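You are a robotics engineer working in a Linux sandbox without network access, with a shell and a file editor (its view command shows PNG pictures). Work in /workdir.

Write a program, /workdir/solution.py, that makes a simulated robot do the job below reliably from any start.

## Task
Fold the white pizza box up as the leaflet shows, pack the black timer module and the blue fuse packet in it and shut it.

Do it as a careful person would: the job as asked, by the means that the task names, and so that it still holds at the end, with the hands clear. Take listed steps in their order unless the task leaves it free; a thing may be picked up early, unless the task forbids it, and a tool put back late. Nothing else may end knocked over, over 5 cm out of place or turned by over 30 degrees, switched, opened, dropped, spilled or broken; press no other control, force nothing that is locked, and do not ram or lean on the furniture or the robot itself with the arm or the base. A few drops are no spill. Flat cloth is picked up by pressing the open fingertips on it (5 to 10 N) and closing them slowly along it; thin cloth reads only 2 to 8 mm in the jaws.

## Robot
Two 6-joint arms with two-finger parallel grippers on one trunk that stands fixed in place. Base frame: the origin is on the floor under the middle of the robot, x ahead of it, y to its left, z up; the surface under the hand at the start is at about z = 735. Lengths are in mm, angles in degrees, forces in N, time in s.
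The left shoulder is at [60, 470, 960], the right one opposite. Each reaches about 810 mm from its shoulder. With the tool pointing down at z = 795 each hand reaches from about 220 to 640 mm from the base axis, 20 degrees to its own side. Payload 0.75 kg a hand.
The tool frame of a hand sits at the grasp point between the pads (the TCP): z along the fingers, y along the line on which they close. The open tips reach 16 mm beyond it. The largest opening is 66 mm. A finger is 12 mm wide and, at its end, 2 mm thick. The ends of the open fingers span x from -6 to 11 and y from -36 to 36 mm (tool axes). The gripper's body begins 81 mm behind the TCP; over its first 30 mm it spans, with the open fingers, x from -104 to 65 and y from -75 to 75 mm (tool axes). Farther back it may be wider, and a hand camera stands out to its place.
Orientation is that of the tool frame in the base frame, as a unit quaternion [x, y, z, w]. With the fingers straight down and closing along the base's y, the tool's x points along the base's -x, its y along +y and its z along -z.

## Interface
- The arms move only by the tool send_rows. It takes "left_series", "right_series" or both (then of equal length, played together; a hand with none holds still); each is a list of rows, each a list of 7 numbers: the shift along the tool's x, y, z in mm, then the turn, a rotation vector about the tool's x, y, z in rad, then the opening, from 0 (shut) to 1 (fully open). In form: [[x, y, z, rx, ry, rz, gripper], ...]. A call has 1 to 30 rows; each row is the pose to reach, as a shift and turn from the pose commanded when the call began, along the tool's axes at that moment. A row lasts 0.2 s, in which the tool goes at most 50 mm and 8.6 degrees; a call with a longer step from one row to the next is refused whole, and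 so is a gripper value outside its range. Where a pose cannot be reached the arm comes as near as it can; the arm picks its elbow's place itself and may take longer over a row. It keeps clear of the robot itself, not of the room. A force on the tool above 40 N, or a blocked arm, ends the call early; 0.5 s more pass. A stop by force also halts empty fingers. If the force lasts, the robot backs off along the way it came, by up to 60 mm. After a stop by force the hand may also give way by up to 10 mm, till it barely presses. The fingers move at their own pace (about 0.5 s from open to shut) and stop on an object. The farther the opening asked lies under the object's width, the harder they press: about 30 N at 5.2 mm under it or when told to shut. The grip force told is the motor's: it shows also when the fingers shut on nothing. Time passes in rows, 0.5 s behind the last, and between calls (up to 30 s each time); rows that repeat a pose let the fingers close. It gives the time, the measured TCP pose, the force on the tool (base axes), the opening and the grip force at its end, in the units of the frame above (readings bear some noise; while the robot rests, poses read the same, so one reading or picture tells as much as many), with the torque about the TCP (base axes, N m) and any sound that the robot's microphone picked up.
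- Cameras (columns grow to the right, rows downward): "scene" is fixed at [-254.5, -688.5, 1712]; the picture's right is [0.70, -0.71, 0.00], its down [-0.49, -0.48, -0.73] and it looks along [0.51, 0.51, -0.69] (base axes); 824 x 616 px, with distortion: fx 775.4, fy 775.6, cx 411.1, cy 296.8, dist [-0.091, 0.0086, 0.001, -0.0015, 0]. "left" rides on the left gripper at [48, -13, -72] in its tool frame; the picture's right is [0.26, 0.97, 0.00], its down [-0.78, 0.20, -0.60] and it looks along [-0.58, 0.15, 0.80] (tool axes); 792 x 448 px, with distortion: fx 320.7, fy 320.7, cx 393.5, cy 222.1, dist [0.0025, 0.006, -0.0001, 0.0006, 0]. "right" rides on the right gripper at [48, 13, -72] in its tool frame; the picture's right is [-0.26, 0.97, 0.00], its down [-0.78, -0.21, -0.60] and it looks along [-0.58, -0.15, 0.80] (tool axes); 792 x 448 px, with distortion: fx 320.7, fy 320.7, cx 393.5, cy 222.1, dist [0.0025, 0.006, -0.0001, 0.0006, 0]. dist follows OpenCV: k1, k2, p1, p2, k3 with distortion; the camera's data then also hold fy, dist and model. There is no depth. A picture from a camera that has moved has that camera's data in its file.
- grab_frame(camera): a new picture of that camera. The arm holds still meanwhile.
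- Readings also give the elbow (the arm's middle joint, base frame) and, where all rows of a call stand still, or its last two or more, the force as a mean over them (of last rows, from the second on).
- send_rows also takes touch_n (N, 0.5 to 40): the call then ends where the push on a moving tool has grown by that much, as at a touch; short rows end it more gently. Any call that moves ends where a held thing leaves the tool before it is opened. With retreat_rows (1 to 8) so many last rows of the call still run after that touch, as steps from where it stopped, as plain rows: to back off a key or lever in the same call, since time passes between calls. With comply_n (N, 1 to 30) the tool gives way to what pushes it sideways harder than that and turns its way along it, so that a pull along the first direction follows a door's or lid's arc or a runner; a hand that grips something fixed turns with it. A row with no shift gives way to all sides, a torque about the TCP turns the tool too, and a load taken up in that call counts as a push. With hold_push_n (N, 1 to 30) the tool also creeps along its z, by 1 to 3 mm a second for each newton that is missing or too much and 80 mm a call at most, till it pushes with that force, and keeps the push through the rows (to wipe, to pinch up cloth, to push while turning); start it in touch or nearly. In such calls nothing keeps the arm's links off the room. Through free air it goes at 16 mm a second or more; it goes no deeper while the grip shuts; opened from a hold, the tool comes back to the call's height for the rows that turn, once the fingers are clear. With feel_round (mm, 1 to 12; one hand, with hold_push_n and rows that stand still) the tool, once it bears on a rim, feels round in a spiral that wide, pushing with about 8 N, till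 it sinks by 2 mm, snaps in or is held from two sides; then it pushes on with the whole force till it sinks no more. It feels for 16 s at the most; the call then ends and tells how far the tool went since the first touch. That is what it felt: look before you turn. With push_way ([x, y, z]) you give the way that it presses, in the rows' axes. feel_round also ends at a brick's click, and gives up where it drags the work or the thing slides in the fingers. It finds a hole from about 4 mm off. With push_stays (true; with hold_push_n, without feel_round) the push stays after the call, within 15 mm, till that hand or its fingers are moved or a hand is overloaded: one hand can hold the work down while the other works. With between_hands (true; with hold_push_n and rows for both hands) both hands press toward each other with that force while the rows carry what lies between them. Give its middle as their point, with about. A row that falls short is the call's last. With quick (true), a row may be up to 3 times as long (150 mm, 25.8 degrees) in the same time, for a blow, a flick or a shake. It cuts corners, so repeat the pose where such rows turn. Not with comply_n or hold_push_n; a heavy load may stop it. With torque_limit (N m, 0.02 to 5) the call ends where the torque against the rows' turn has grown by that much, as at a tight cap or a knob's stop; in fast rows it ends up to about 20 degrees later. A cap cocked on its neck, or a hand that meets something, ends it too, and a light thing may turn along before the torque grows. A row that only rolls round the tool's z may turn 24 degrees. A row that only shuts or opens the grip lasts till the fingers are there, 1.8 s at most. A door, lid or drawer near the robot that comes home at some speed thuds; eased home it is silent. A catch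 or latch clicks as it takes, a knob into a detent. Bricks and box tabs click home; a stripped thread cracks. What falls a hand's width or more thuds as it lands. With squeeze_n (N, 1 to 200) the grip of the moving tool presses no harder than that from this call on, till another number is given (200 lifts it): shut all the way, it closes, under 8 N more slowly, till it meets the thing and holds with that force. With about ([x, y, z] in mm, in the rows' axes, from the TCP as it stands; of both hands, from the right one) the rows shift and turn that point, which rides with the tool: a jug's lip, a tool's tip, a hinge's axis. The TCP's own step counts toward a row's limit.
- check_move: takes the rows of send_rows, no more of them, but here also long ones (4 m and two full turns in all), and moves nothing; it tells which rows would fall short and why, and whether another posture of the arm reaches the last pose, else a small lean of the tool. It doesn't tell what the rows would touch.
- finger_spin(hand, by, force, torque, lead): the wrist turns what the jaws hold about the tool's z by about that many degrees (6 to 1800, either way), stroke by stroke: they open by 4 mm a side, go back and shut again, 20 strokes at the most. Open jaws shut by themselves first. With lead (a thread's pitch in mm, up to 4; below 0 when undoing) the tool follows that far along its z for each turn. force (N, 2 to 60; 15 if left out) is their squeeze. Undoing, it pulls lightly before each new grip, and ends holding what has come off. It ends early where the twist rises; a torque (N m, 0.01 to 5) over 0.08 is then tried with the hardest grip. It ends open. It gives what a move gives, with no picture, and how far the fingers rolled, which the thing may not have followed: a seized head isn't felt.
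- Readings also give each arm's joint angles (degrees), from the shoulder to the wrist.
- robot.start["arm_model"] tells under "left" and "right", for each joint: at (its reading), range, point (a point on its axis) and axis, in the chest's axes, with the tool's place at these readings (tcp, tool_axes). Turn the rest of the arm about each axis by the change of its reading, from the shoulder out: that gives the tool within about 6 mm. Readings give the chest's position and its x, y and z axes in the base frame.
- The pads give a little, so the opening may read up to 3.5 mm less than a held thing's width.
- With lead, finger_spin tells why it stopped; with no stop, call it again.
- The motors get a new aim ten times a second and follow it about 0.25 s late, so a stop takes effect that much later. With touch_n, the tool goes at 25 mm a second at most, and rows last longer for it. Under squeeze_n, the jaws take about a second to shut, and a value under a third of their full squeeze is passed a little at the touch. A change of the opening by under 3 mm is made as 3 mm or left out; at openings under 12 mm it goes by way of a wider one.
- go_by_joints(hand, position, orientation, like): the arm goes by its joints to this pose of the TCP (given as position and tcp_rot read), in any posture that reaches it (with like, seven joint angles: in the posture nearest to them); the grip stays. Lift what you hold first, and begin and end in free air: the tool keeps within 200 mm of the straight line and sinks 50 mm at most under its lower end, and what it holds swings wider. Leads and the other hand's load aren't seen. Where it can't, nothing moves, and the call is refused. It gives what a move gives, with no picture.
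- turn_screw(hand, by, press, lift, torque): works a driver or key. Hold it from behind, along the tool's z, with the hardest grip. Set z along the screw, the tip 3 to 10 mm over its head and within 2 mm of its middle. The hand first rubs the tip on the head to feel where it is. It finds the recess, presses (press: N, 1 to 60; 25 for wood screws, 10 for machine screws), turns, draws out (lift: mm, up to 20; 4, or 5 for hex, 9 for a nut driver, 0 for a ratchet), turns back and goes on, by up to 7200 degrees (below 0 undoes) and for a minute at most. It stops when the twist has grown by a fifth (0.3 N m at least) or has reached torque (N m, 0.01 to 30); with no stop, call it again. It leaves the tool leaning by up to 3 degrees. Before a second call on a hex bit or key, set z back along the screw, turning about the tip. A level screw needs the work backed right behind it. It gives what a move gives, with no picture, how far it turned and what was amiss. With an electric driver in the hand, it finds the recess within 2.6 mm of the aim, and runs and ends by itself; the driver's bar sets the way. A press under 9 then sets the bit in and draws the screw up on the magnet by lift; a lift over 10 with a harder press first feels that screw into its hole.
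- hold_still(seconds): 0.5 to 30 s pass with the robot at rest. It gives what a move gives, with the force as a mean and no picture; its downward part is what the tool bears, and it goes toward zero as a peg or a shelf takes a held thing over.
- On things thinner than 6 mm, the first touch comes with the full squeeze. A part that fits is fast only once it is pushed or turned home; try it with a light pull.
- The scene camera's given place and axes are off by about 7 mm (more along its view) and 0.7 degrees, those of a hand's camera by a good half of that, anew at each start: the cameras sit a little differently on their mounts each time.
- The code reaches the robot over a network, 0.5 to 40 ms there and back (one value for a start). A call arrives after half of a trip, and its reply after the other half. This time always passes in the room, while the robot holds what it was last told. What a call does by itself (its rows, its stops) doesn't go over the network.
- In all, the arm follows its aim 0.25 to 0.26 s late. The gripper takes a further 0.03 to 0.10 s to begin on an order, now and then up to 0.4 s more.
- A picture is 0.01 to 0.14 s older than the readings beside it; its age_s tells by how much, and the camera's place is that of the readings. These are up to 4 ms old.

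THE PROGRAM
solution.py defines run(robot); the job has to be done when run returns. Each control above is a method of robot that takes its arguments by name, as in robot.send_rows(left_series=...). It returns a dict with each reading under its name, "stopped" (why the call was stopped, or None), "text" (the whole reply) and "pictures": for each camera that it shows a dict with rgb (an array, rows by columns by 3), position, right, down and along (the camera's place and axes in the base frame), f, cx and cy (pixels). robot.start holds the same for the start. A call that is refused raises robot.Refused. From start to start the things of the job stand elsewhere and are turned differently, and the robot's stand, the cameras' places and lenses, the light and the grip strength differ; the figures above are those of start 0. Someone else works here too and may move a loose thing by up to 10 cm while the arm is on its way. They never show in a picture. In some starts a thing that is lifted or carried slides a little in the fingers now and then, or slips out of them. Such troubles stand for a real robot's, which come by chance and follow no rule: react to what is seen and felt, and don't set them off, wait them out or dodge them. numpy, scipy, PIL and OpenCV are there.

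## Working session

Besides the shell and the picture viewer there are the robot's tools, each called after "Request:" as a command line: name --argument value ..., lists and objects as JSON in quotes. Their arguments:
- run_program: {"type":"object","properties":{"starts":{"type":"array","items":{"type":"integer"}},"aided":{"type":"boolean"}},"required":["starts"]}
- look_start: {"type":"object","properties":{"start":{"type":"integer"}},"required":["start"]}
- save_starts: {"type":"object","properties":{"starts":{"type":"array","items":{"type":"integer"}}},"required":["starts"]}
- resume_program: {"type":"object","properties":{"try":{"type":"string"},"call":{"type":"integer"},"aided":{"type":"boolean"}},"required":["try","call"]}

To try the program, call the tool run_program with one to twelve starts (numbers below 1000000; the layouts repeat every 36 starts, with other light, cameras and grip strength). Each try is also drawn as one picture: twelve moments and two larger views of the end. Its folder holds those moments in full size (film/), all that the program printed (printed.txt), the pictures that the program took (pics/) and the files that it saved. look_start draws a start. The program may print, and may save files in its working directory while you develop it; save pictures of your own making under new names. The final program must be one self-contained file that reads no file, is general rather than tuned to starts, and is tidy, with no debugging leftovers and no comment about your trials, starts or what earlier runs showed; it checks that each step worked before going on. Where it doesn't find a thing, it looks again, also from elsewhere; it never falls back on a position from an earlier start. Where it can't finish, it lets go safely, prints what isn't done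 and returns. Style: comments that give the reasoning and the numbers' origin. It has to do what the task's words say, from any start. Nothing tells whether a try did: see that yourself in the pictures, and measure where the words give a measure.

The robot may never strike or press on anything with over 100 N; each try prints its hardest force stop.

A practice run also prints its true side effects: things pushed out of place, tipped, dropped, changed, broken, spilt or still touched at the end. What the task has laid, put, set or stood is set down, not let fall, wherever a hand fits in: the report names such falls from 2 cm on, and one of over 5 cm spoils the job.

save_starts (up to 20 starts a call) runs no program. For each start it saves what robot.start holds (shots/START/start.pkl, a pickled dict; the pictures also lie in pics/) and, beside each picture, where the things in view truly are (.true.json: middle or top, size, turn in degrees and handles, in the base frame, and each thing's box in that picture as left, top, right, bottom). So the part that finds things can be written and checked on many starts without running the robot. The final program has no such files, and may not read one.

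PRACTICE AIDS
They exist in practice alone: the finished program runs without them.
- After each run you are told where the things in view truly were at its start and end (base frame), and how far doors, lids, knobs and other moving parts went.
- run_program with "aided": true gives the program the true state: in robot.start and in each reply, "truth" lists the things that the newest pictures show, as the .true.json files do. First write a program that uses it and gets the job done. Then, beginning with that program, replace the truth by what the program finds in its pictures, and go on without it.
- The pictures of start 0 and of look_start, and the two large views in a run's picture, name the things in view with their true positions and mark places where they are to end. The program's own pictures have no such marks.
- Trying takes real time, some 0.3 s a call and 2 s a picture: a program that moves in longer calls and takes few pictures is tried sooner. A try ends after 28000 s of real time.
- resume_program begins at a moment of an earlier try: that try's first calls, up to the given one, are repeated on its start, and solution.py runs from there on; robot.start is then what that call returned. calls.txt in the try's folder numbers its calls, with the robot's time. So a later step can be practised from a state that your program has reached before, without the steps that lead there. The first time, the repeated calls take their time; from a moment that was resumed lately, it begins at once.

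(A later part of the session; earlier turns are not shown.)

```bash
cd /workdir; ls; wc -l src/*.py; cmp solution.py final_058.py && echo same; ls runs | tail -30
```

```text
__pycache__
ana.py
cam.py
dry.py
exp.py
final_058.py
fit0.py
fit1.py
fit2.py
fit3.py
geo0.py
gv.py
idk.py
idk2.py
idk3.py
idk4.py
kin.py
lg.sh
lib.py
lib0.py
log.txt
mk.sh
mont.py
pics
py
rec.pkl
rec.py
res.py
runs
shots
sl.sh
solution.py
src
src_041
src_044
src_048
src_049
src_051
src_052
src_053
src_055
src_056
src_057
src_058
start0
sum.py
tmp
top.py
true_poses.npy
    82 src/a_math.py
   383 src/b_arm.py
   139 src/c_box.py
   275 src/d_vision.py
   350 src/e_room.py
   147 src/f_plan.py
   706 src/g_steps.py
   120 src/j_job.py
   129 src/z_debug.py
  2331 total
same
056_start53
056_start64
056_start66
056_start70
056_start71
057_start70
058_start100
058_start103
058_start106
058_start109
058_start112
058_start115
058_start118
058_start121
058_start124
058_start127
058_start130
058_start133
059_start137
059_start140
059_start143
059_start146
059_start149
059_start152
059_start155
059_start158
059_start161
059_start164
059_start167
059_start170
```

```bash
cd /workdir; cat src/j_job.py
```

```text
# ---------------------------------------------------------------- the job
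def leaflet(box):
    """The stages of the job in the leaflet's order. Within a stage the first step that is missing comes next."""
    near, far = '-+' if cosd(box.place[2]) > 0 else '+-'
    s = {'-': -1, '+': 1}
    return [
        [Lift('side' + near, 'side' + far), Lift('side' + far, 'side' + near),
         *(Fold('side' + tag, [(-u * s[tag], v) for v in (0, 35, -35) for u in (15, 35)], 148, 78, 86.) for tag in (near, far))],
        [Ear('front', far), Ear('front', near)],
        [Ear('back', near), Ear('back', far)],
        [Tip('front', (0, -88)), Roll()],
        # The flap is left springy, at about 55 degrees: its push on the front wall is what keeps the lid shut.
        [Tip('flap', (0, 238)), Fold('flap', [(0, 140), (0, 125), (-40, 130), (40, 130)], 97, 42, 54.)],
        [*(Tip('wing' + tag, (106 * s[tag], 175), 0) for tag in (near, far)),
         *(Fold('wing' + tag, [(-u * s[tag], v) for u, v in ((20, 140), (10, 160), (-10, 130), (45, 135))], 161, 88, 97.)
           for tag in (far, near))],
        # What is already folded is checked once more, since it cannot be mended with the lid up.
        [Roll(), Ear('back', near), Ear('back', far), Raise()],
        [Pack(good, u) for good, u in zip(goods(), (-33, 39))],
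        [Raise(), Shut()]]


class Job:
    def __init__(self, robot):
        self.bot = Bot(robot)
        self.eyes = Eyes(self.bot)
        self.stages = leaflet(self.eyes.box)

    def attempt(self, action, *arguments):
        """Do something, and get the hands out of it if it goes wrong."""
        try:
            action(*arguments)
            return True
        except Exception as trouble:
            print('That went wrong:', trouble)
            self.let_go()
            return False

    def let_go(self):
        """Open the fingers of the hands that are down at the work and draw them back, or else straight up one by one."""
        for arms, back in ((self.bot.arms, 30), (self.bot.arms[:1], 0), (self.bot.arms[1:], 0), (self.bot.arms[:1], 0)):
            paths = [Path(arm).by(0, 4, width=min(arm.width + 14, OPEN)) for arm in arms if arm.point()[2] < TABLE + 130]
            with suppress(Trouble):
                self.bot.play([path.by(-path.end.R[:, 2] * back).by(Z * 50) for path in paths], squeeze_n=200)
                if back:
                    return

    def look(self, result=()):
        """Each look is from somewhere else and covers 35 degrees either way. The later ones allow for a box that was spun round."""
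        turns = 0, 0, 0, 65, -65, 0, 130, -130, 180
        if not any(self.attempt(self.eyes.look, dict(result), i % 5, turn) for i, turn in enumerate(turns)):
            raise Trouble('the box was not found again')

    def move_box(self, coming):
        """Bring the box to a place that suits the coming steps, in as few strokes as the arms allow."""
        eyes = self.eyes
        goal, promised = best_place(eyes.room, eyes.box, coming)
        for _ in range(12):
            off = norm(difference(PLACES[goal], eyes.box.place) * SLIDE_MM)
            if off < 8 or off < 35 and coming[0].plan(eyes)[0] > min(promised - 3, 6) and eyes.lies_well():
                return
            before, route = routes(eyes.room, eyes.box)[1], [goal]
            while before[route[-1]] >= 0:
                route.append(before[route[-1]])
            kind, moves = Draw if has_handle(eyes.box) else Slide, []
            route = [i for i in route if norm(difference(PLACES[i], eyes.box.place) * SLIDE_MM) < kind.longest] or [route[-1]]
            for target in dict.fromkeys(route[int(part * (len(route) - 1))] for part in (0, .3, .5, .7, .85)):
                moves.append(kind(eyes.room, eyes.box, difference(PLACES[target], eyes.box.place)))
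                if moves[-1].score > 4:
                    break
            move = max(moves, key=lambda m: m.score)
            if move.score < -10:
                return
            self.attempt(move.perform, eyes)
            self.look()

    def finish(self, stage, later):
        eyes, placed = self.eyes, False
        while missing := [step for step in stage if not step.done(eyes.box)]:
            step = missing[0]
            score, *plan = step.plan(eyes)
            if not placed and (score < 3 or not eyes.lies_well()):
                self.move_box(missing + later)
                placed = True
                continue
            step.tries, placed = step.tries + 1, False
            if step.tries > 7:
                raise Trouble(f'the step "{step}" did not work')
            if score > -15:
                print('Next:', step)
                self.attempt(step.perform, eyes, *plan)
                self.look(step.result)

    def work(self):
        self.eyes.calibrate()
        self.look()
        self.stages = leaflet(self.eyes.box)
        while len(self.stages) > 1:
            self.finish(self.stages[0], sum(self.stages[1:], []))
            del self.stages[0]
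        self.finish(self.stages[0], [])
        # The lid has to stay shut by itself.
        self.bot.hold(10)
        self.look()
        self.finish(self.stages[0], [])

    def missing(self):
        return dict.fromkeys(str(step) for stage in self.stages for step in stage if not step.done(self.eyes.box))


def run(robot):
    job = Job(robot)
    try:
        job.work()
        print('The box is folded, packed and shut.')
    except Exception as trouble:
        job.let_go()
        print(f'Stopped, since {trouble}. Not done: {", ".join(job.missing()) or "the last check"}.')
```

```bash
cd /workdir; sed -n 1,380p src/g_steps.py
```

```text
# ---------------------------------------------------------------- the steps
# A crease that was folded to some angle and held there for about 10 s springs back to
# 0.68 times that angle less 12 degrees. All folds overshoot by that rule.
SKEWS = {(sign, skew): abs(skew) / 5 for sign in (1, -1) for skew in (0, -15, 15, -30, 30)}
PINCHES = {(s, sign, lean): abs(lean) / 6 for s, sign, lean in product((1, -1), (1, -1), (0, 15, -15, 30, -30))}
NOTHING = np.zeros((0, 4))
RAISED = 7.    # degrees at which a fingertip fits under a panel's free edge


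def scoop(edge, d, slope, tilt, sign, skew, under):
    """The outer finger of the open hand on the lower corner of a free edge that points along d,
    its tip `under` mm past that corner but 2 mm off the table."""
    down = -d * sind(tilt + 5) - Z * cosd(tilt + 5)
    corner = edge - (Z * cosd(slope) - d * sind(slope)) * CARD / 2
    depth = np.clip((corner[2] - TABLE - 2 - abs(skew) / 12) / -down[2], 0, under)
    return Pose(corner + down * depth, leaning(-d, tilt, sign * d) @ Ry(skew), finger(sign), OPEN)


def wall_pinch(box, v, s, sign, lean):
    """The shut fingers 19 mm down a side wall, leaning along it."""
    point, R = box.on('side+' if s > 0 else 'side-', 115 * s, v)
    n = R[:, 2]
    return Pose(point, frame(n * n[2] - Z, n * sign) @ Ry(lean * sign))


class Step:
    """One hand works on the card while the other holds the box down with a fingertip.

    A step tells whether it is `done`, which creases it changes and to what (`result`), the `ways`
    to do it, the working hand's `pose` at each stage, and the `spots` on which to hold.
    """
    push, ways, name, tried, tries = 14., SKEWS, '', (), 0

    def __str__(self):
        return f'{type(self).__name__.lower()} {self.name}'.strip()

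    def bent(self, box, a):
        return box.but({self.name: a})

    def moving_card(self, box):
        return np.vstack([self.bent(box, a).standing() for a in self.stages(box)])

    def work(self, box):
        return Strokes(self.ways, lambda *way: [self.pose(box, a, *way) for a in self.stages(box)], box.standing())

    def holds(self, box):
        return Strokes(fingertip_ways(self.spots), lambda spot, *way: [fingertip(box.at(*spot, CARD), *way)],
                       self.moving_card(box), presses=True)

    def team(self, box):
        box = box.but(place=(0, 0, 0))
        return Team(self.work(box), self.holds(box))

    def plan(self, eyes):
        """Score, hand, way and helping ways where the box lies now. Ways that were tried before count for less."""
        team = self.team(eyes.box)
        for strokes in (team.work, *team.helps):
            strokes.cost += [2 * self.tried.count(way) for way in strokes.ways]
        return team.choose(eyes.room, eyes.box.place)

    def perform(self, eyes, hand, way, helps):
        self.eyes, self.bot, self.way, self.helps = eyes, eyes.bot, way, helps
        self.tried += (way, *helps)
        self.arm = getattr(self.bot, hand)
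        self.helper = self.bot.other(self.arm)
        self.run()

    @property
    def box(self):
        return self.eyes.box

    def at(self, a, **details):
        return self.pose(self.box, a, *self.way, **details)

    def hold_pose(self):
        spot, *way = self.helps[0]
        return self.box.placed(fingertip(Box().at(*spot, CARD), *way))

    def engage(self, hover):
        """Bring both hands over the box, make sure that it is still there, and hold it down."""
        self.bot.travel({self.arm: hover, self.helper: self.hold_pose().slack(Z * 22)}, self.eyes.headroom())
        self.eyes.glance(self.helper, strict=True)
        hold = self.hold_pose()
        Path(self.helper).to(hold.slack(Z * 6), 2).to(hold.but(load=-Z * self.push), 4).play()
        self.eyes.glance(self.arm, self.loose())

    def loose(self):
        """The creases that holding the box down may change."""
        return ()

    def line_up(self, pose, rows=None):
        Path(self.arm).to(pose, rows).play()
        self.arm.settle()
        if self.arm.short() > 8:
            raise Trouble('something is in the way of the fingers')

    def leave(self, path):
        """Play the working hand's way out. The other lets go at its end, or first if it is in the way."""
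        late = Path(self.helper).wait(len(path) - 2).relax().by(Z * 60)
        if self.bot.keep_apart([path, late]):
            path.play(late)
        else:
            self.release()
            if not self.bot.keep_apart([path]):
                Path(self.helper).by(20 * Z - 70 * SIGN[self.helper.hand] * Y).play()
            path.play()

    def release(self):
        """The holding hand backs off along its fingers, or straight up if the other hand is in that way."""
        back, up = (Path(self.helper).relax().by(way) for way in (-70 * self.helper.goal.R[:, 2], 60 * Z))
        (back if self.bot.keep_apart([back]) else up).play()


class Lift(Step):
    """Give a side its first bend: hold it flat and lift the blank by the opposite edge.

    A flat edge leaves no gap for a finger, so that one is lifted by friction, pushing 7 N against it.
    """
    top = 48.

    def __init__(self, name, far):
        self.name, self.far, self.result = name, far, {name: 14.}
        _, (u, v), (s, _), _ = PANELS[name]
        self.spots = [(u + 19 * s, v + shift) for shift in (0, -12, 12)]

    def done(self, box):
        return box.angle[self.name] >= RAISED

    def stages(self, box):
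        return 0, self.top / 2, self.top

    def work(self, box):
        flat = bool(box.angle[self.far] < RAISED)
        self.ways = {(flat, sign, skew): cost for (sign, skew), cost in SKEWS.items() if not (flat and skew)}
        return super().work(box)

    def moving_card(self, box):
        hinge, d, _ = box.crease(self.name)
        card = hinge + (box.but({self.name: 0}).points() - hinge) @ rmat(np.cross(Z, d) * self.top).T
        return np.insert(card[card[:, 2] > TABLE + 8], 3, 3., axis=1)

    def pose(self, box, a, flat, sign, skew):
        hinge, (far_hinge, d, depth) = box.crease(self.name)[0], box.crease(self.far)
        # The lifted side gives way by about a fifth of the angle.
        r, slope = d * cosd(a) + Z * sind(a), 1.2 * a + box.angle[self.far]
        edge = hinge + r * norm(far_hinge - hinge) + (d * cosd(slope) + Z * sind(slope)) * depth
        if flat:
            return scoop(edge, d, slope, 8 + .3 * a, sign, 0, 0).but(load=.3 * Z - 7 * r)
        return scoop(edge, d, slope, 26, sign, skew, 12 + a / 6)

    def loose(self):
        return self.name, self.far

    def run(self):
        arm, flat, d = self.arm, self.way[0], self.box.crease(self.far)[1]
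        self.engage(self.at(0).slack(d * (6 if flat else 18) + Z * 40))
        start = self.at(0)
        self.line_up(start.slack(d * 5 + Z * 10 if flat else d * 16 + Z))
        if flat:
            Path(arm).to(start.but(d * 4, load=-1.5 * Z), 3).wait(1).to(start.but(load=start.load - Z), 4).play()
            for a in (.2, .6, 1.2):    # it slips unless the fingertip leaves the table slowly
                Path(arm).through([self.at(a)]).play()
        path = Path(arm) if flat else Path(arm).to(start, 3)
        path.through(map(self.at, (2, 3, 4.5, 6, 8, *steps(8, self.top, 2.5)))).play()
        path = Path(arm).through(self.at(a).but(load=self.at(a).load * np.interp(a, [15, 30], [0, .5]))
                                 for a in steps(self.top, 13, 5))
        self.leave(path.by(d * 22).by(Z * 30).wait(1))


class Fold(Step):
    """Get a finger under a raised panel and fold it over to `top`, from where it springs back."""

    def __init__(self, name, spots, top, least, rest):
        self.name, self.spots, self.top, self.least, self.result = name, spots, top, least, {name: rest}

    def done(self, box):
        return box.angle[self.name] >= self.least

    def stages(self, box):
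        return box.angle[self.name], 60, 90, (90 + self.top) / 2, self.top

    def pose(self, box, a, sign, skew):
        hinge, d, depth = box.crease(self.name)
        r, n = d * cosd(a) + Z * sind(a), Z * cosd(a) - d * sind(a)
        pose = scoop(hinge + r * depth, d, a, np.interp(a, [20, 90, 172], [26, 6, 28]), sign, skew, 11)
        # Past upright the fingertip itself bears on the panel's outer face.
        point = hinge + r * (depth - 11) - n * CARD / 2 if a > 85 else pose.point
        return pose.but(point=point, load=n * np.interp(a - box.angle[self.name], [0, 20, 160], [0, 2, 4]))

    def loose(self):
        return [NAMES[i] for i in family(NAMES.index(self.name))[:-1]]

    def run(self):
        d = self.box.crease(self.name)[1]
        self.engage(self.at(self.box.angle[self.name]).slack(d * 20 + Z * 30))
        start = self.box.angle[self.name]
        self.line_up(self.at(start).slack(d * 16 + Z))
        Path(self.arm).to(self.at(start), 3).through(map(self.at, steps(start, self.top, 7))).play()
        self.bot.hold(10)
        self.leave(Path(self.arm).through(self.at(a).slack() for a in steps(self.top, .6 * self.top - 8, 10)).by(Z * 55))


class Ear(Step):
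    """Pinch an ear from above and roll the wrist. Pushed from outside, it would only tilt its side wall."""
    push = 9.
    ways = {(sign, lean, direction): lean / 4 for sign in (1, -1) for lean in (0, 15, 28)
            for direction in range(0, 360 if lean else 1, 45)}

    def __init__(self, end, tag):
        self.end, self.name, self.side, self.s = end, f'{end} ear{tag}', 'side' + tag, int(tag + '1')
        # A front ear must stay short of square, or the inner wall lands on it. A back ear that stays
        # short hangs over the back wall and locks it.
        self.e, self.top, self.least = (-1, 146., 80) if end == 'front' else (1, 153., 85)
        self.result = {self.name: self.least + 6.}

    def done(self, box):
        return box.angle[self.name] >= self.least or box.angle[self.end] > 30

    def holds(self, box):
        far = (130, 180) if self.end == 'front' else (-100, -135) if box.angle['front'] < 30 else (-15, 175)
        self.spots = [(u, v) for v in far for u in (0, -50 * self.s)]
        return super().holds(box)

    def stages(self, box):
        return np.linspace(box.angle[self.name], self.top, 6)

    def pose(self, box, a, sign, lean, direction, width=0., wall=76.):
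        """The side wall leans out to `wall` meanwhile, which lifts the ear's corner off the floor."""
        side = np.interp(a - box.angle[self.name], [0, 40], [box.angle[self.side], wall if box.angle['front'] < 30 else 89])
        point, R = box.but({self.name: a, self.side: side}).on(self.name, 115 * self.s, 93 * self.e)
        z, n = box.R @ Rz(direction) @ X * np.tan(np.radians(lean)) - self.s * R[:, 0], R[:, 2]
        return Pose(point, frame(z - n * (n @ z), n * sign), TIP, width)

    def run(self):
        self.engage(self.at(self.box.angle[self.name], width=26).slack(Z * 35))
        start = self.box.angle[self.name]
        self.line_up(self.at(start, width=26), 4)
        self.arm.pinch(self.at(start), 200)
        Path(self.arm).through(map(self.at, steps(start, self.top, 7))).play()
        self.bot.hold(8)
        path = Path(self.arm).through(self.at(a, wall=wall) for a, wall in np.linspace((self.top, 76), (.58 * self.top, 84), 9))
        path.to(self.at(.58 * self.top, wall=92), 2).wait(2).to(self.at(.58 * self.top, wall=86), 1)
        self.leave(path.by(0, 3, width=20).by(Z * 55))


class Tip(Step):
    """Give a panel its first bend: hold it flat and tip the box up by one of its side walls."""
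    top = 42.

    def __init__(self, name, spot, along=25):
        self.name, self.spots, self.along, self.result = name, [spot], along, {name: 16.}
        self.ways = {way: cost for way, cost in PINCHES.items() if way[0] * spot[0] <= 0}

    def done(self, box):
        return box.angle[self.name] >= (12 if self.name == 'front' else 9)    # two fingers go under the front wall

    def stages(self, box):
        return np.linspace(0, self.top, 6)

    def turn(self, box, a):
        """The box tips about the crease or, for a wing, about the edge of the base 6 mm beyond it."""
        hinge, d, _ = box.crease(self.name)
        return hinge + 6 * box.U * (d @ box.U), rmat(np.cross(Z, d) * a)

    def moving_card(self, box):
        (hinge, T), card = self.turn(box, self.top), box.but({self.name: 0}).standing()
        return np.vstack([card, np.insert(hinge + (card[:, :3] - hinge) @ T.T, 3, 3., axis=1)])

    def pose(self, box, a, *way, width=0.):
        pinch, (hinge, T) = wall_pinch(box, self.along, *way), self.turn(box, a)
        return Pose(hinge + T @ (pinch.point - hinge), T @ pinch.R, TIP, width)

    def loose(self):
        return [NAMES[i] for i in family(NAMES.index(self.name))[:-1]]

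    def run(self):
        arm, back = self.arm, -self.at(0).R[:, 2]
        self.engage(self.at(0, width=30).slack(back * 35))
        self.line_up(self.at(0, width=30), 4)
        arm.pinch(self.at(0), 6)    # softly, so that the hand does not twist the wall
        Path(arm).through(self.at(a).but(load=2 * Z) for a in steps(0, self.top, 4)).play(laden=True)
        self.bot.hold(3)
        Path(arm).through(map(self.at, steps(self.top, .45 * self.top, 5))).play()
        self.release()    # held any longer, the panel would be bent flat again
        Path(arm).through(map(self.at, steps(.45 * self.top, 0, 5))).by(0, 3, width=28).by(back * 45).play(squeeze_n=200)


class Roll(Step):
    """Raise the front wall, curl the inner wall over the ears and push its tabs into the slots.

    The inner finger leads the inner wall; the outer one comes to back the front wall. The stage
    `a` is the sum of the three creases' angles.
    """
    push, name, result = 16., 'front', ROLLED
    spots = [(u, v) for v in (30, 38) for u in (0, 20, -20)]
    ways = {(u, *way): cost for u in (20, -20) for way, cost in SKEWS.items()}

    def done(self, box):
        return box.rolled

    def start(self, box):
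        return box.total(*ROLLED)

    def stages(self, box):
        return [max(a, self.start(box)) for a in (0, 60, 90, 120, 160, 190, 210, 230, 270)]

    def bent(self, box, a):
        front = min(box.angle['front'] + a - self.start(box), 90)
        top = min(box.angle['top'] + (a - front - box.angle['top'] - box.angle['inner']) * .6, 80)
        return box.but({'front': front, 'top': top, 'inner': a - front - top})

    def pose(self, box, a, u, sign, skew):
        V, start, bent = box.V, self.start(box), self.bent(box, a)
        point, R = bent.on('inner', u, -111.3 - np.interp(a, [190, 235], [31, 37]), -1)
        if a < 76:
            # The outer finger lies 10 mm lower than the inner one and has to stay off the table.
            point = bent.on('inner', u, -152.3, -1)[0]
            point += np.clip(point[2] - TABLE - 12.5, 0, 11) * (V * sind(14) - Z * cosd(14))
        tilt = np.interp(a, [90, 180, 200, 225, 250], [35, 20, 8, -2, -3])
        width = np.interp(a, [45, 90, 150, 180], [14, 66, 66, 46]) if a < 190 else (box.local(point)[1] + 64) / cosd(tilt)
        load = R[:, 2] * min(np.interp(a, [85, 100], [2.5, 6]), (a - start) / 10) + V * np.interp(a, [190, 250], [0, 6])
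        return Pose(point, leaning(V, tilt, sign * V) @ Ry(skew), finger(sign, width + 3 * (a < 150)), width, load)

    def ridge(self, box, u, tilt, sign, skew):
        """The shut fingers on an end of the wall's top, leaning in along it."""
        way = -np.sign(u) * box.U
        return Pose(box.at(u, -55.5, 49), leaning(way, tilt, sign * way) @ Ry(skew))

    def team(self, box):
        box = box.but(place=(0, 0, 0))
        ways = {(u, tilt, sign, skew): abs(tilt - 25) / 5 + abs(skew) / 5
                for u, tilt, sign, skew in product((-72, 72), (25, 35), (1, -1), (0, 10, -10))}
        team = Team(self.work(box), self.holds(box), Strokes(ways, lambda *way: [self.ridge(box, *way)], box.standing()))
        team.gaps[1] = team.work.gaps_to(team.helps[1], slice(-1, None))    # it comes only at the end
        return team

    def loose(self):
        return tuple(self.result)

    def run(self):
        arm, helper, V = self.arm, self.helper, self.box.V
        self.engage(self.at(self.start(self.box)).slack(Z * 30 - V * 20))
        start = self.start(self.box)
        self.line_up(self.at(start).slack(Z * 12 * (start > 90) - V * 16))
        Path(arm).to(self.at(start), 3).through(map(self.at, steps(start, 270, 6))).play()
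        Path(arm).through([self.at(270).but(width=0.)]).wait(5).play()
        for _ in range(3):
            if arm.width > 12:
                self.bot.hold(2)
        Path(arm).wait(2).play(squeeze_n=16)
        # The tabs click in only if the wall is pressed down while the pinching fingers slide down it.
        ridge = self.ridge(self.box, *self.helps[1])
        back, side = -ridge.R[:, 2], self.box.U * np.sign(self.helps[1][0])
        path = Path(helper).relax().by(Z * 70).over(ridge.slack(side * 20 + V * 90 + Z * 40), 80)
        path.to(ridge.slack(back * 30)).to(ridge.slack(Z * 6)).play()
        helper.settle()
        self.bot.heard, pinch = '', Pose(arm.point(), arm.goal.R)
        Path(helper).to(ridge.but(load=-Z * 20), 5).wait(1).play()
        for force in (8, 14, 20, 26):
            Path(arm).to(pinch.but(load=-Z * force), 2).wait(3).play()
            if self.bot.heard.count('click') >= 2:
                break
        Path(arm).to(Pose(arm.point(), pinch.R), 3).by(0, 3, width=40).wait(1).play(squeeze_n=200)
        Path(helper).relax().by(back * 40).play()
        Path(arm).by(Z * 60).play()


class Raise(Step):
    """Swing the back wall and the lid up, leading them by the flap's outer face.

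    The fingertip sticks to the card and would buckle the lid if it crept toward the crease, so
    it runs on a spiral that widens by 2.5 mm.
    """
    name, top, result = 'back', 100., {'back': 45., 'lid': 4.}
    spots = [(u, v) for v in (0, 15) for u in (0, -30, 30)]

    def done(self, box):
        return box.total('back', 'lid') >= 33
```

```bash
cd /workdir; sed -n 380,706p src/g_steps.py
```

```text
        return box.total('back', 'lid') >= 33

    def stages(self, box):
        return np.linspace(box.angle['back'], self.top, 6)

    def bent(self, box, a):
        return box.but({'back': min(a, 90), 'lid': box.angle['lid'] + max(a - 90, 0)})

    def pose(self, box, a, sign, skew):
        raised = self.bent(box, a)
        _, along, n = raised.on('lid', 0, 0)[1].T
        point = raised.on('flap', 0, 225.7, -1)[0] + along * np.interp(a, [0, 90], [1, 3.5])
        R = leaning(-box.V, np.interp(a, [0, 30, 70], [38, 30, 18]), sign * box.V) @ Ry(skew)
        return Pose(point, R, finger(sign), OPEN, n * np.interp(a - box.angle['back'], [0, 15], [0, 1.8]))

    def run(self):
        V = self.box.V
        self.engage(self.at(self.box.angle['back']).slack(V * 22 + Z * 55))
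        start = self.box.angle['back']
        self.line_up(self.at(start).slack(V * 16))
        Path(self.arm).to(self.at(start), 3).through(map(self.at, steps(start, self.top, 4))).play()
        self.bot.hold(8)
        self.leave(Path(self.arm).through(self.at(a).slack() for a in steps(self.top, 36, 8)).by(V * 12).by(Z * 70))


class Pack(Step):
    """The right hand takes one of the goods across its width and sets it down in its half of the box.

    The places leave 12 mm or more to where the wings and the flap come down.
    """
    result, packed, alarmed, LEANS = {}, False, False, (0, 15, -15, 28, -28)

    def __init__(self, good, u):
        self.good, self.name, self.u = good, good.name, u

    def done(self, box):
        return self.packed

    def grip(self, foot, yaw, lean, width=0.):
        return Pose(foot + 4 * Z, Rz(yaw) @ frame(-Z, Y) @ Ry(lean), TIP, width)

    def team(self, box):
        box = box.but(place=(0, 0, 0))
        ways = {(yaw, lean): abs(lean) / 4 for yaw, lean in product(range(0, 360, 90), self.LEANS)}
        return Team(Strokes(ways, lambda *way: [self.grip(box.at(self.u, 9, CARD), *way)], box.standing()), hands=('right',))

    def stroke(self, count, first, last, lean):
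        """From where the good lies to its place, no higher than it must be to pass what stands in its way."""
        foot, spot, card = self.good.foot, self.box.at(self.u, 9, CARD), self.box.standing()
        poses = []
        for t in np.linspace(0, 1, count):
            point = foot + (spot - foot) * t
            away = np.maximum(norm(card[:, :2] - point[:2], axis=1) - 52, 0)
            point[2] = max(TABLE + 36, (card[:, 2] + 11 - away).max())
            poses.append(self.grip(point, first + (last - first) * t, lean))
        return [self.grip(foot, first, lean), *poses, self.grip(spot, last, lean)]

    def reach(self):
        """Hover over the good till its own camera shows it right under the fingers. Returns the way to carry it."""
        arm, good, eyes = self.arm, self.good, self.eyes
        for _ in range(3):
            square = (self.box.place[2] - good.yaw + 45) % 90 - 45
            ways = {(first, first + square + turn, lean): abs(lean) / 4 + abs(square + turn) / 60 for first, turn, lean
                    in product((good.yaw, good.yaw + 180), range(-180, 181, 90), self.LEANS)}
            team = Team(Strokes(ways, lambda *way: self.stroke(6, *way), self.box.standing()), hands=('right',))
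            score, _, (first, last, lean), _ = team.choose(eyes.room, (0, 0, 0))
            if score < -15:
                break
            foot, yaw, grip = good.foot, good.yaw, self.grip(good.foot, first, lean, OPEN)
            self.bot.travel({arm: grip.slack(-80 * grip.R[:, 2])}, eyes.headroom())
            if not good.find(eyes.view('right'), foot, self.box):
                self.search()
            turned = (good.yaw - yaw + 90) % 180 - 90
            if norm(good.foot - foot) < 12 and abs(turned) < 12:
                return first + turned, last, lean
        raise Trouble(f'the {self.name} could not be reached')

    def search(self):
        known = [] if self.good.foot is None else [self.good.foot]
        board = [] if self.eyes.room.board is None else [self.eyes.room.board]
        table = [(self.eyes.room.line[1] + x, y) for y in (-290, -130, -400) for x in (120, 260)]
        self.eyes.search(self.good, [*known, *board, self.box.at(0, 0), *table])
        u, v, h = self.box.local(self.good.corners()).T
        # It has to lie in its own half, clear of where the wings and the flap come down.
        self.packed = (np.abs(u * np.sign(self.u) - 37) < 45).all() and -35 < v.min() and v.max() < 58 and h.max() < 10

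    def holding(self):
        return abs(self.arm.width + 1.5 - self.good.size[1]) < 5    # the pads give by up to 3.5 mm

    def check_grip(self):
        if not self.holding():
            raise Trouble(f'the {self.name} is not in the fingers')

    def set_down(self, pose):
        self.line_up(pose.slack(8 * Z), 5)
        self.line_up(pose, 3)
        Path(self.arm).by(0, 4, width=self.good.size[1] + 11).wait(1).by(-70 * pose.R[:, 2]).play()

    def drag_clear(self, grip):
        """If a wall leaves no room for a finger, drag the good 30 mm off it by its top."""
        half = self.good.size[1] / 2
        x, y, z = ((self.box.points() - grip.point) @ grip.R).T
        y = y[(np.abs(x) < 14) & (np.abs(y) < half + 17) & (np.abs(z + 32) < 28)]
        if len(y):
            way, top = -np.sign(y.mean()) * grip.R[:, 1], grip.but((self.good.size[2] - 4) * Z, load=-5 * Z)
            path = Path(self.arm).to(top.slack(20 * Z), 4).wait(2).to(top.slack(5 * Z), 2).to(top, 3)
            path.to(top.but(way * (half + 30 - np.abs(y).min()), load=3 * way - 5 * Z), 8).relax().by(50 * Z).play()
            raise Trouble(f'the {self.name} lay against a wall')

    def carry(self, way):
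        arm, good = self.arm, self.good
        grip, *carry, _ = self.stroke(int(norm(self.box.local(good.foot)) / 16) + 4, *way)
        self.drag_clear(grip)
        ready = grip.but(width=good.size[1] + 18)    # no wider, since it may lie near a wall
        self.line_up(ready.but(-22 * grip.R[:, 2]))
        # It may have been moved while the hand came down. As with the box, a second alarm in a row is ignored.
        self.alarmed = not self.alarmed and not good.unmoved(self.eyes.view('right'))
        if self.alarmed:
            raise Trouble(f'the {self.name} is no longer where it was')
        self.line_up(ready, 3)
        Path(arm).through([grip]).wait(5).play(squeeze_n=good.squeeze)
        self.check_grip()
        try:
            Path(arm).to(carry[0], 4).through(carry).play(laden=True)
            self.check_grip()
            self.eyes.glance(arm, strict=True)
            self.set_down(self.stroke(2, *way)[-1])
        except Trouble:
            self.bot.hold(1.5)    # time for empty fingers to shut
            if self.holding():    # then it goes back where it lay
                nearest = int(np.argmin([norm(pose.point[:2] - arm.point()[:2]) for pose in carry]))
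                Path(arm).to(carry[nearest], 5).through(carry[nearest::-1]).play()
                self.set_down(grip)
            raise
        finally:
            good.foot = arm.point()

    def run(self):
        self.eyes.aside(self.helper)
        self.search()
        if not self.packed:    # it may have slipped into its place on an earlier try
            self.carry(self.reach())
            self.search()


class Shut(Step):
    """Lead the lid over, tuck the flap in behind the front wall and press the lid home.

    The stage `a` is the sum of the back wall's and the lid's angles. From 150 on the hand forks
    the box's back corner: one finger lies on the lid, the other backs the back wall.
    """
    push, name, result = 10., 'lid', SHUT

    def done(self, box):
        return box.shut and self.start(box) >= 174

    def start(self, box):
        return box.total('back', 'lid')

    def bent(self, box, a):
        lid = max(min(box.angle['lid'], 50), a - 90)
        return box.but({'back': a - lid, 'lid': lid})

    def pose(self, box, a, sign, skew):
        V, bent = box.V, self.bent(box, a)
        point, R = bent.on('lid', 0, 104.7 + np.interp(a, [80, 140, 146, 149], [100, 104, 54, 43.5]), -1)
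        if a < 81:    # so far the lid overhangs, and the finger's side bears on its end
            point = bent.on('lid', 0, 217.7, -1)[0] - np.interp(a, [45, 81], [16, 13]) * (V * sind(9) + Z * cosd(9))
        # The second finger comes down 5 mm behind the corner, and only then closes in on the wall.
        width, tilt = np.interp(a, [149, 150], [60, 54]), np.interp(a, [100, 135, 146, 149, 165, 181], [30, 22, 22, 40, 33, 31])
        force = min(np.interp(a, [90, 140, 149], [2, 2.8, 4.5]), (a - self.start(box)) / 20)
        load = unit(R[:, 2] - Z * np.interp(a, [100, 140], [0, 1])) * force
        return Pose(point, leaning(-V, tilt, sign * V) @ Ry(skew), finger(-sign, width + 2), width, load)

    def tucker(self, box, v, h, sign, skew):
        """On the front wall the fingertips' end is kept level: a corner would dig into a crease and stick there."""
        R = leaning(box.V, 45, sign * box.V) @ Ry(skew)
        return Pose(box.at(0, v, h), frame(R[:, 2], sign * Z) if h == WALL else R)

    def team(self, box):
        box = box.but(place=(0, 0, 0))
        lead = Strokes(SKEWS, lambda *way: [self.pose(box, a, *way) for a in (self.start(box), 135, 146, 150, 156, 166)], NOTHING)
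        spots = (-57, WALL), (-57, WALL), (-57, WALL), (-92, 100), (-47, 68), (-51, 50)
        return Team(lead, Strokes(SKEWS, lambda *way: [self.tucker(box, *spot, *way) for spot in spots], NOTHING))

    def hold_pose(self):
        return self.tucker(self.box, -57, WALL, *self.helps[0])

    def on_flap(self, a, fold):
        """The tucking fingertip 24 mm down the flap, whose crease takes 0.09 N for each degree beyond its rest."""
        point, R = self.bent(self.box, a).but({'flap': fold}).on('flap', 0, 241.7, -1)
        return self.tucker(self.box, *self.box.local(point)[1:], *self.helps[0]).but(load=R[:, 2] * .09 * max(fold - 52, 0))

    def steer(self, goals, within, rounds):
        """Bring soft arms to their goals against the card, adding 0.35 N for each mm that they are short."""
        for _ in range(rounds):
            self.bot.play([Path(arm).to(goal.but(load=goal.load + self.extra[arm]), 2) for arm, goal in goals.items()])
            short = {arm: goal.point - arm.point(goal.at) for arm, goal in goals.items()}
            for arm in goals:
                short[arm] -= self.box.U * (self.box.U @ short[arm])
                self.extra[arm] = np.clip(self.extra[arm] + .35 * short[arm], -5, 5)
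            if max(map(norm, short.values())) < within:
                break
        return max(map(norm, short.values()))

    def tuck(self):
        """The flap's edge passes the front wall from 98 degrees on, while the lid is 19 degrees open or more.
        The fingertip sticks to the card, so its track sets both the flap's and the lid's angle. It aims 9 degrees
        beyond, since the back wall gives way, and the leading hand lags so as not to bring the lid down early."""
        arm, helper, V = self.arm, self.helper, self.box.V
        self.extra = {arm: np.zeros(3), helper: np.zeros(3)}
        Path(helper).relax().by(Z * 7, 2).wait(1).by(Z * 40 - V * 38).to(self.on_flap(150, 15).slack(Z * 6 - V * 10)).play()
        self.steer({arm: self.at(150), helper: self.on_flap(150, 15)}, 1.5, 4)
        for a, fold, lag in (*np.linspace((150, 40, 0), (155, 107, 3), 6), (159, 106, 2.5), (163, 104.5, 1), (166, 102, 0)):
            tip, lid = self.on_flap(a, fold), self.at(a - lag)
            lid = lid.but(load=lid.load - V * (V @ tip.load))
            # A fingertip that has to push much harder than reckoned is too near the crease or on the flap's edge.
            if self.steer({arm: lid, helper: tip}, 2.5, 4 if fold > 100 else 2) > 6 or self.extra[helper] @ V > 4.9:
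                raise Trouble('the flap did not go in')
        Path(helper).relax().by(Z * 5 - V * 25).play(Path(arm).to(self.at(168), 2))

    def run(self):
        arm, V = self.arm, self.box.V
        start = self.start(self.box)
        # A lid that has sprung back half way is seen only to about 10 degrees.
        self.engage(self.at(start).slack(V * (45 if 70 < start < 160 else 22) + Z * 20))
        start = self.start(self.box)
        Path(arm).to(self.at(start), 4).play()
        if not self.box.shut:
            Path(arm).through(map(self.at, (*steps(start, 140, 4), *steps(140, 146, 1), *steps(146, 150, .7)))).play()
            self.tuck()
        path = Path(arm).through(self.at(a).but(load=-7 * Z) for a in (170, 174, 178, 181))
        path.to(path.end.but(load=-16 * Z), 4).play()
        self.bot.hold(10)
        self.leave(Path(arm).relax().by(Z * 8 + V * 4, 3).by(Z * 45 + V * 12, 5))


class Move:
    """One straight stroke that shifts and turns the box by `move`, and how well the arms could do it."""

    def __init__(self, room, box, move):
        self.move = move
        boxes = [self.along(box, t) for t in np.linspace(0, 1, 7)]
        lying = lying_room(room, box, box.place + np.outer([0, *self.parts()], move))
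        score, self.hand, way, helps = self.team(boxes).choose(room, (0, 0, 0))
        self.score, self.ways = min(score, lying.min() - min(lying[0] - 8, 7)), (way, *helps)

    def along(self, box, t):
        return box.but(place=box.place + self.move * t)

    def parts(self):
        """Fractions of the stroke, one for each row, 8 mm apart."""
        return steps(0, 1, 8 / (norm(self.move * SLIDE_MM) + 16))


class Slide(Move):
    """Drag the flat blank with a fingertip of each hand; card grips the pads better than the mat.

    A panel rubs on the mat at its corners, so the fingertips steer well only near corners far apart.
    One of them may slip, so a stroke is kept too short to shove anything far.
    """
    longest = 100.
    SPOTS = {(s * u, v): name + tag * (name == 'side') for s, tag in ((-1, '-'), (1, '+')) for name, u, v in (
        ('flap', 58, 236), ('lid', 72, 200), ('back', 76, 83), ('side', 113, 0), ('front', 76, -85), ('inner', 70, -135))}

    def team(self, boxes):
        spots = [spot for spot, name in self.SPOTS.items() if all(boxes[0].angle[NAMES[i]] < 5 for i in family(NAMES.index(name)))]
        strokes = []
        for directions in ((-80, -45, -10), (10, 45, 80)):
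            ways = {way: abs(way[2] - 27) / 8 for way in fingertip_ways(spots, directions, (10, 20, 32), (0,))}
            strokes.append(Strokes(ways, lambda spot, *way: [fingertip(b.at(*spot, CARD), *way) for b in boxes[::3]], NOTHING, True))
        team = Team(*strokes, hands=('left',))
        team.gaps[0] = np.minimum(team.gaps[0], (cdist(*(s.point[:, 0] for s in strokes)) - 140) / 8)
        return team

    def perform(self, eyes):
        bot = eyes.bot

        def tips(t):
            return [fingertip(self.along(eyes.box, t).at(*spot, CARD), *way) for spot, *way in self.ways]
        bot.travel({arm: tip.slack(Z * 25) for arm, tip in zip(bot.arms, tips(0))}, eyes.headroom())
        eyes.glance(bot.left, strict=True)
        # The finger that goes farther does the work, while pressing with the other mostly adds friction.
        lengths = np.array([norm(b.point - a.point) for a, b in zip(tips(0), tips(1))])
        pushes = 5 + 12 * lengths / lengths.max()
        bot.play([Path(arm).to(tip.slack(Z * 6), 2).to(tip.but(load=-Z * push), 4) for arm, tip, push in zip(bot.arms, tips(0), pushes)])
        paths, start = [Path(arm) for arm in bot.arms], np.array([arm.point(arm.goal.at) for arm in bot.arms])
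        for t in self.parts():
            for path, tip, push in zip(paths, tips(t), pushes):
                along = tip.point - path.end.point
                path.append(tip.but(load=(.4 * along / max(norm(along), 2) - Z) * push))    # friction on the mat
        bot.play(paths)
        end = np.array([arm.point(arm.goal.at) for arm in bot.arms])
        bot.play([Path(arm).to(arm.goal.but(point=np.append(point[:2], TABLE + CARD), load=-Z * 5), 1).relax().by(Z * 40)
                  for arm, point in zip(bot.arms, end)])
        # The box has gone as the fingertips have, unless they slipped.
        turn = wrap(np.subtract(*(atand(*(line[0] - line[1])[1::-1]) for line in (end, start))))
        origin = end.mean(0) + Rz(turn) @ (eyes.box.at(0, 0) - start.mean(0))
        eyes.box = eyes.box.but(place=(*origin[:2], wrap(eyes.box.place[2] + turn)))


class Draw(Move):
    """Draw the box along by a side wall, lifted by 2 mm so that only its own weight rubs on the mat."""
    longest = np.inf

    def team(self, boxes):
        ways = {way: cost for way, cost in PINCHES.items() if boxes[0].angle['side+' if way[0] > 0 else 'side-'] > 65}
        strokes = Strokes(ways, lambda *way: [wall_pinch(box, 0, *way) for box in boxes], NOTHING)
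        strokes.clear = Strokes(ways, lambda *way: [wall_pinch(boxes[0], 0, *way)], boxes[0].standing()).clear
        return Team(strokes)

    def perform(self, eyes):
        bot, arm = eyes.bot, getattr(eyes.bot, self.hand)

        def pinch(t):
            return wall_pinch(self.along(eyes.box, t), 0, *self.ways[0])
        bot.travel({arm: pinch(0).slack(-40 * pinch(0).R[:, 2], width=30), bot.other(arm): parked(bot.other(arm))}, eyes.headroom())
        eyes.glance(arm, strict=True)
        Path(arm).to(pinch(0).but(width=30), 4).play()
        arm.settle()
        arm.pinch(pinch(0), 16)
        try:
            Path(arm).by(2 * Z, 2).through(pinch(t).but(2 * Z) for t in self.parts()).to(pinch(1), 2).play(laden=True)
        finally:
            p, R = arm.tool()    # the box has come as far as the hand has
            eyes.box = self.along(eyes.box, min(self.parts(), key=lambda t: norm(pinch(t).p - p) + norm(rvec(pinch(t).R.T @ R))))
        Path(arm).by(0, 3, width=28).by(-45 * arm.goal.R[:, 2]).play(squeeze_n=200)
```

```bash
cd /workdir; cat src/c_box.py; cat runs/059_start149/printed.txt; echo ------; cat runs/059_start152/printed.txt
```

```text
# ---------------------------------------------------------------- the box
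def both_halves(points):
    return points + [(-u, v) for u, v in points[::-1]]


# The flat blank in (u, v), measured in close pictures. For each panel: the panel that it hangs on,
# the middle of that crease, the direction from the crease to the free edge, and the outline.
CARD = 3.
PANELS = {
    'base': (None, (0, 0), (0, 0), both_halves([(91.5, -61.5), (91.5, 61.5)])),
    'front': ('base', (0, -61.5), (0, -1), both_halves([(92.8, -104.5), (92.8, -61.5)])),
    'top': ('front', (0, -104.5), (0, -1), both_halves([(88.9, -111.3), (88.9, -104.5)])),
    'inner': ('top', (0, -111.3), (0, -1), both_halves(
        [(33, -152.3), (34, -155.3), (67, -155.3), (68, -152.3), (85.4, -152.3), (88.5, -111.3)])),
    'back': ('base', (0, 61.5), (0, 1), both_halves([(91.45, 61.5), (91.45, 104.7)])),
    'lid': ('back', (0, 104.7), (0, 1), both_halves([(87.9, 104.7), (87.9, 217.7)])),
    'flap': ('lid', (0, 217.7), (0, 1), both_halves([(82.3, 217.7), (70.8, 252.2)]))}
PANELS.update({
    name + tag: (parent, (s * crease[0], crease[1]), (s * way[0], way[1]), [(s * u, v) for u, v in outline][::s])
    for s, tag in ((-1, '-'), (1, '+')) for name, parent, crease, way, outline in (
        ('side', 'base', (91.5, 0), (1, 0), [(91.5, -58.4), (134.3, -58.4), (134.3, 58.4), (91.5, 58.4)]),
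        ('front ear', 'side' + tag, (113.3, -58.2), (0, -1),
         [(94.5, -114.1), (122.3, -114.1), (132.2, -94), (132.2, -58.2), (94.5, -58.2)]),
        ('back ear', 'side' + tag, (113.3, 58.2), (0, 1),
         [(94.5, 58.2), (132.3, 58.2), (132.3, 88.5), (122.5, 108.4), (94.5, 108.4)]),
        ('wing', 'lid', (86.9, 173), (1, 0),
         [(86.9, 110.3), (94, 111.5), (100.6, 116.2), (109.3, 126.3), (116.3, 137.9), (121.9, 149.5),
          (121.9, 197.3), (86.9, 211.2)]))})
SLOTS = [[(u, -52.8), (u + 36.6, -52.8), (u + 36.6, -57.45), (u, -57.45)] for u in (-68.5, 31.9)]
NAMES = list(PANELS)
PARENT = [NAMES.index(parent) if parent else -1 for parent, *_ in PANELS.values()]
CREASE = np.array([[*panel[1], 0.] for panel in PANELS.values()])
AXIS = np.array([[way[1], -way[0], 0.] for _, _, way, _ in PANELS.values()])
WALL = 46.    # height of the rolled front wall
ROLLED = {'front': 89., 'top': 83., 'inner': 96.}    # its creases once the tabs are in the slots
SHUT = {'back': 87., 'lid': 94., 'flap': 86.}    # the lid's once the flap is tucked in behind it


def family(i):
    """A panel and all those that it hangs on."""
    return [i] + family(PARENT[i]) if i >= 0 else []


CARRIES = np.array([[j in family(i) for i in range(len(NAMES))] for j in range(len(NAMES))])


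def covers(name, point, margin=0.):
    return cv2.pointPolygonTest(np.float32(PANELS[name][3]), (float(point[0]), float(point[1])), True) > -margin


def panel_points():
    """Points about 10 mm apart all over the card, and the panel of each."""
    found = []
    for i, name in enumerate(NAMES):
        low, high = np.min(PANELS[name][3], 0), np.max(PANELS[name][3], 0)
        grid = product(*(np.linspace(a, b, int((b - a) / 11) + 2) for a, b in zip(low, high)))
        found += [(u, v, 0, i) for u, v in grid if covers(name, (u, v), 2)]
    return np.array(found)[:, :3], np.array(found)[:, 3].astype(int)


POINTS, POINT_PANEL = panel_points()


class Box:
    """Where the base lies (x, y, yaw) and how far each crease is folded."""

    def __init__(self, place=(0, 0, 0), angles=()):
        self.place = np.array(place, float)
        self.angle = {**dict.fromkeys(NAMES, 0.), **dict(angles)}
        self.R, self.origin = Rz(self.place[2]), np.array([*self.place[:2], 0])
        self.U, self.V = self.R.T[:2]

    def but(self, angles=(), place=None):
        return Box(self.place if place is None else place, {**self.angle, **dict(angles)})

    def total(self, *names):
        return sum(self.angle[name] for name in names)

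    @property
    def rolled(self):
        """Let go without being latched, the front wall springs back to about 52 degrees."""
        return self.angle['front'] > 78 and self.total(*ROLLED) > 240

    @property
    def shut(self):
        """Let go without being tucked in, back wall and lid spring back to about 50 degrees each."""
        return self.rolled and self.angle['back'] > 72 and self.total('back', 'lid') > 160

    def locked(self):
        """The angles that the latched front wall and the tucked flap leave no choice in."""
        walls = {name + tag: 89.5 for name in ('side', 'front ear') for tag in '-+'}
        return {**ROLLED, **walls, **{name: SHUT[name] for name in ('back', 'flap') if self.shut}} if self.rolled else {}

    def at(self, u, v, h=0.):
        return self.origin + self.R @ [u, v, TABLE + h]

    def local(self, point):
        return (point - self.at(0, 0)) @ self.R

    def placed(self, pose):
        """A pose worked out for a box at the origin, carried over to this one."""
        return pose.but(point=self.origin + self.R @ pose.point, R=self.R @ pose.R, load=self.R @ pose.load)

    def frames(self):
        """For every panel the turn and shift that take (u, v, 0) of the blank to its middle plane."""
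        R, t = rmat(AXIS * np.array([self.angle[name] for name in NAMES])[:, None]), np.zeros((len(NAMES), 3))
        R[0], t[0] = self.R, self.at(0, 0, CARD / 2)
        for i, parent in list(enumerate(PARENT))[1:]:
            R[i] = R[parent] @ R[i]
            t[i] = t[parent] + (R[parent] - R[i]) @ CREASE[i]
        return R, t

    def on(self, name, u, v, side=0):
        """A point of a panel, on its inner face (side 1) or outer face (-1), and the panel's axes."""
        R, t = (part[NAMES.index(name)] for part in self.frames())
        return t + R @ [u, v, side * CARD / 2], R

    def crease(self, name):
        """Middle of a crease, the way its panel points when unfolded, and the panel's depth."""
        parent, crease, way, outline = PANELS[name]
        point, R = self.on(parent, *crease)
        return point, R @ [*way, 0], ((np.array(outline) - crease) @ way).max()

    def points(self):
        R, t = self.frames()
        return t[POINT_PANEL] + np.einsum('nij,nj->ni', R[POINT_PANEL], POINTS)

    def rim(self):
        """The corners of all panels, and points 15 mm apart at most between them."""
        rings = (t + np.array(PANELS[name][3]) @ R[:, :2].T for name, R, t in zip(NAMES, *self.frames()))
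        return np.vstack([np.linspace(a, b, int(norm(b - a) / 15) + 1, False)
                          for ring in rings for a, b in zip(ring, np.roll(ring, -1, 0))])

    def standing(self):
        """Small balls that cover whatever stands up from the table."""
        points = self.points()
        return np.insert(points[points[:, 2] > TABLE + 8], 3, 3., axis=1)
Next: lift side-
Next: lift side-
Next: lift side+
Next: fold side-
Next: fold side+
Next: ear front ear+
Next: ear front ear-
Next: ear back ear-
Next: ear back ear+
Next: tip front
Next: roll front
Next: tip flap
Next: fold flap
Next: tip wing-
Next: tip wing+
Next: fold wing+
Next: fold wing-
Next: raise back
Next: raise back
Next: raise back
Next: raise back
Next: raise back
Next: raise back
Next: raise back
Stopped, since the step "raise back" did not work. Not done: raise back, pack timer module, pack fuse packet, shut lid.
------
Next: lift side-
Next: lift side+
Next: fold side-
Next: fold side+
Next: ear front ear+
Next: ear front ear-
Next: ear back ear-
Next: ear back ear+
Next: tip front
Next: roll front
Next: tip flap
Next: fold flap
Next: tip wing-
Next: tip wing+
Next: fold wing+
Next: fold wing-
Next: raise back
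Next: pack timer module
Next: pack fuse packet
Next: shut lid
That went wrong: the flap did not go in
That went wrong: the box was not seen
That went wrong: the box was not seen
That went wrong: the box was not seen
Next: shut lid
Next: shut lid
That went wrong: the flap did not go in
Next: shut lid
Next: shut lid
Next: shut lid
Next: shut lid
Stopped, since the step "shut lid" did not work. Not done: shut lid.
```

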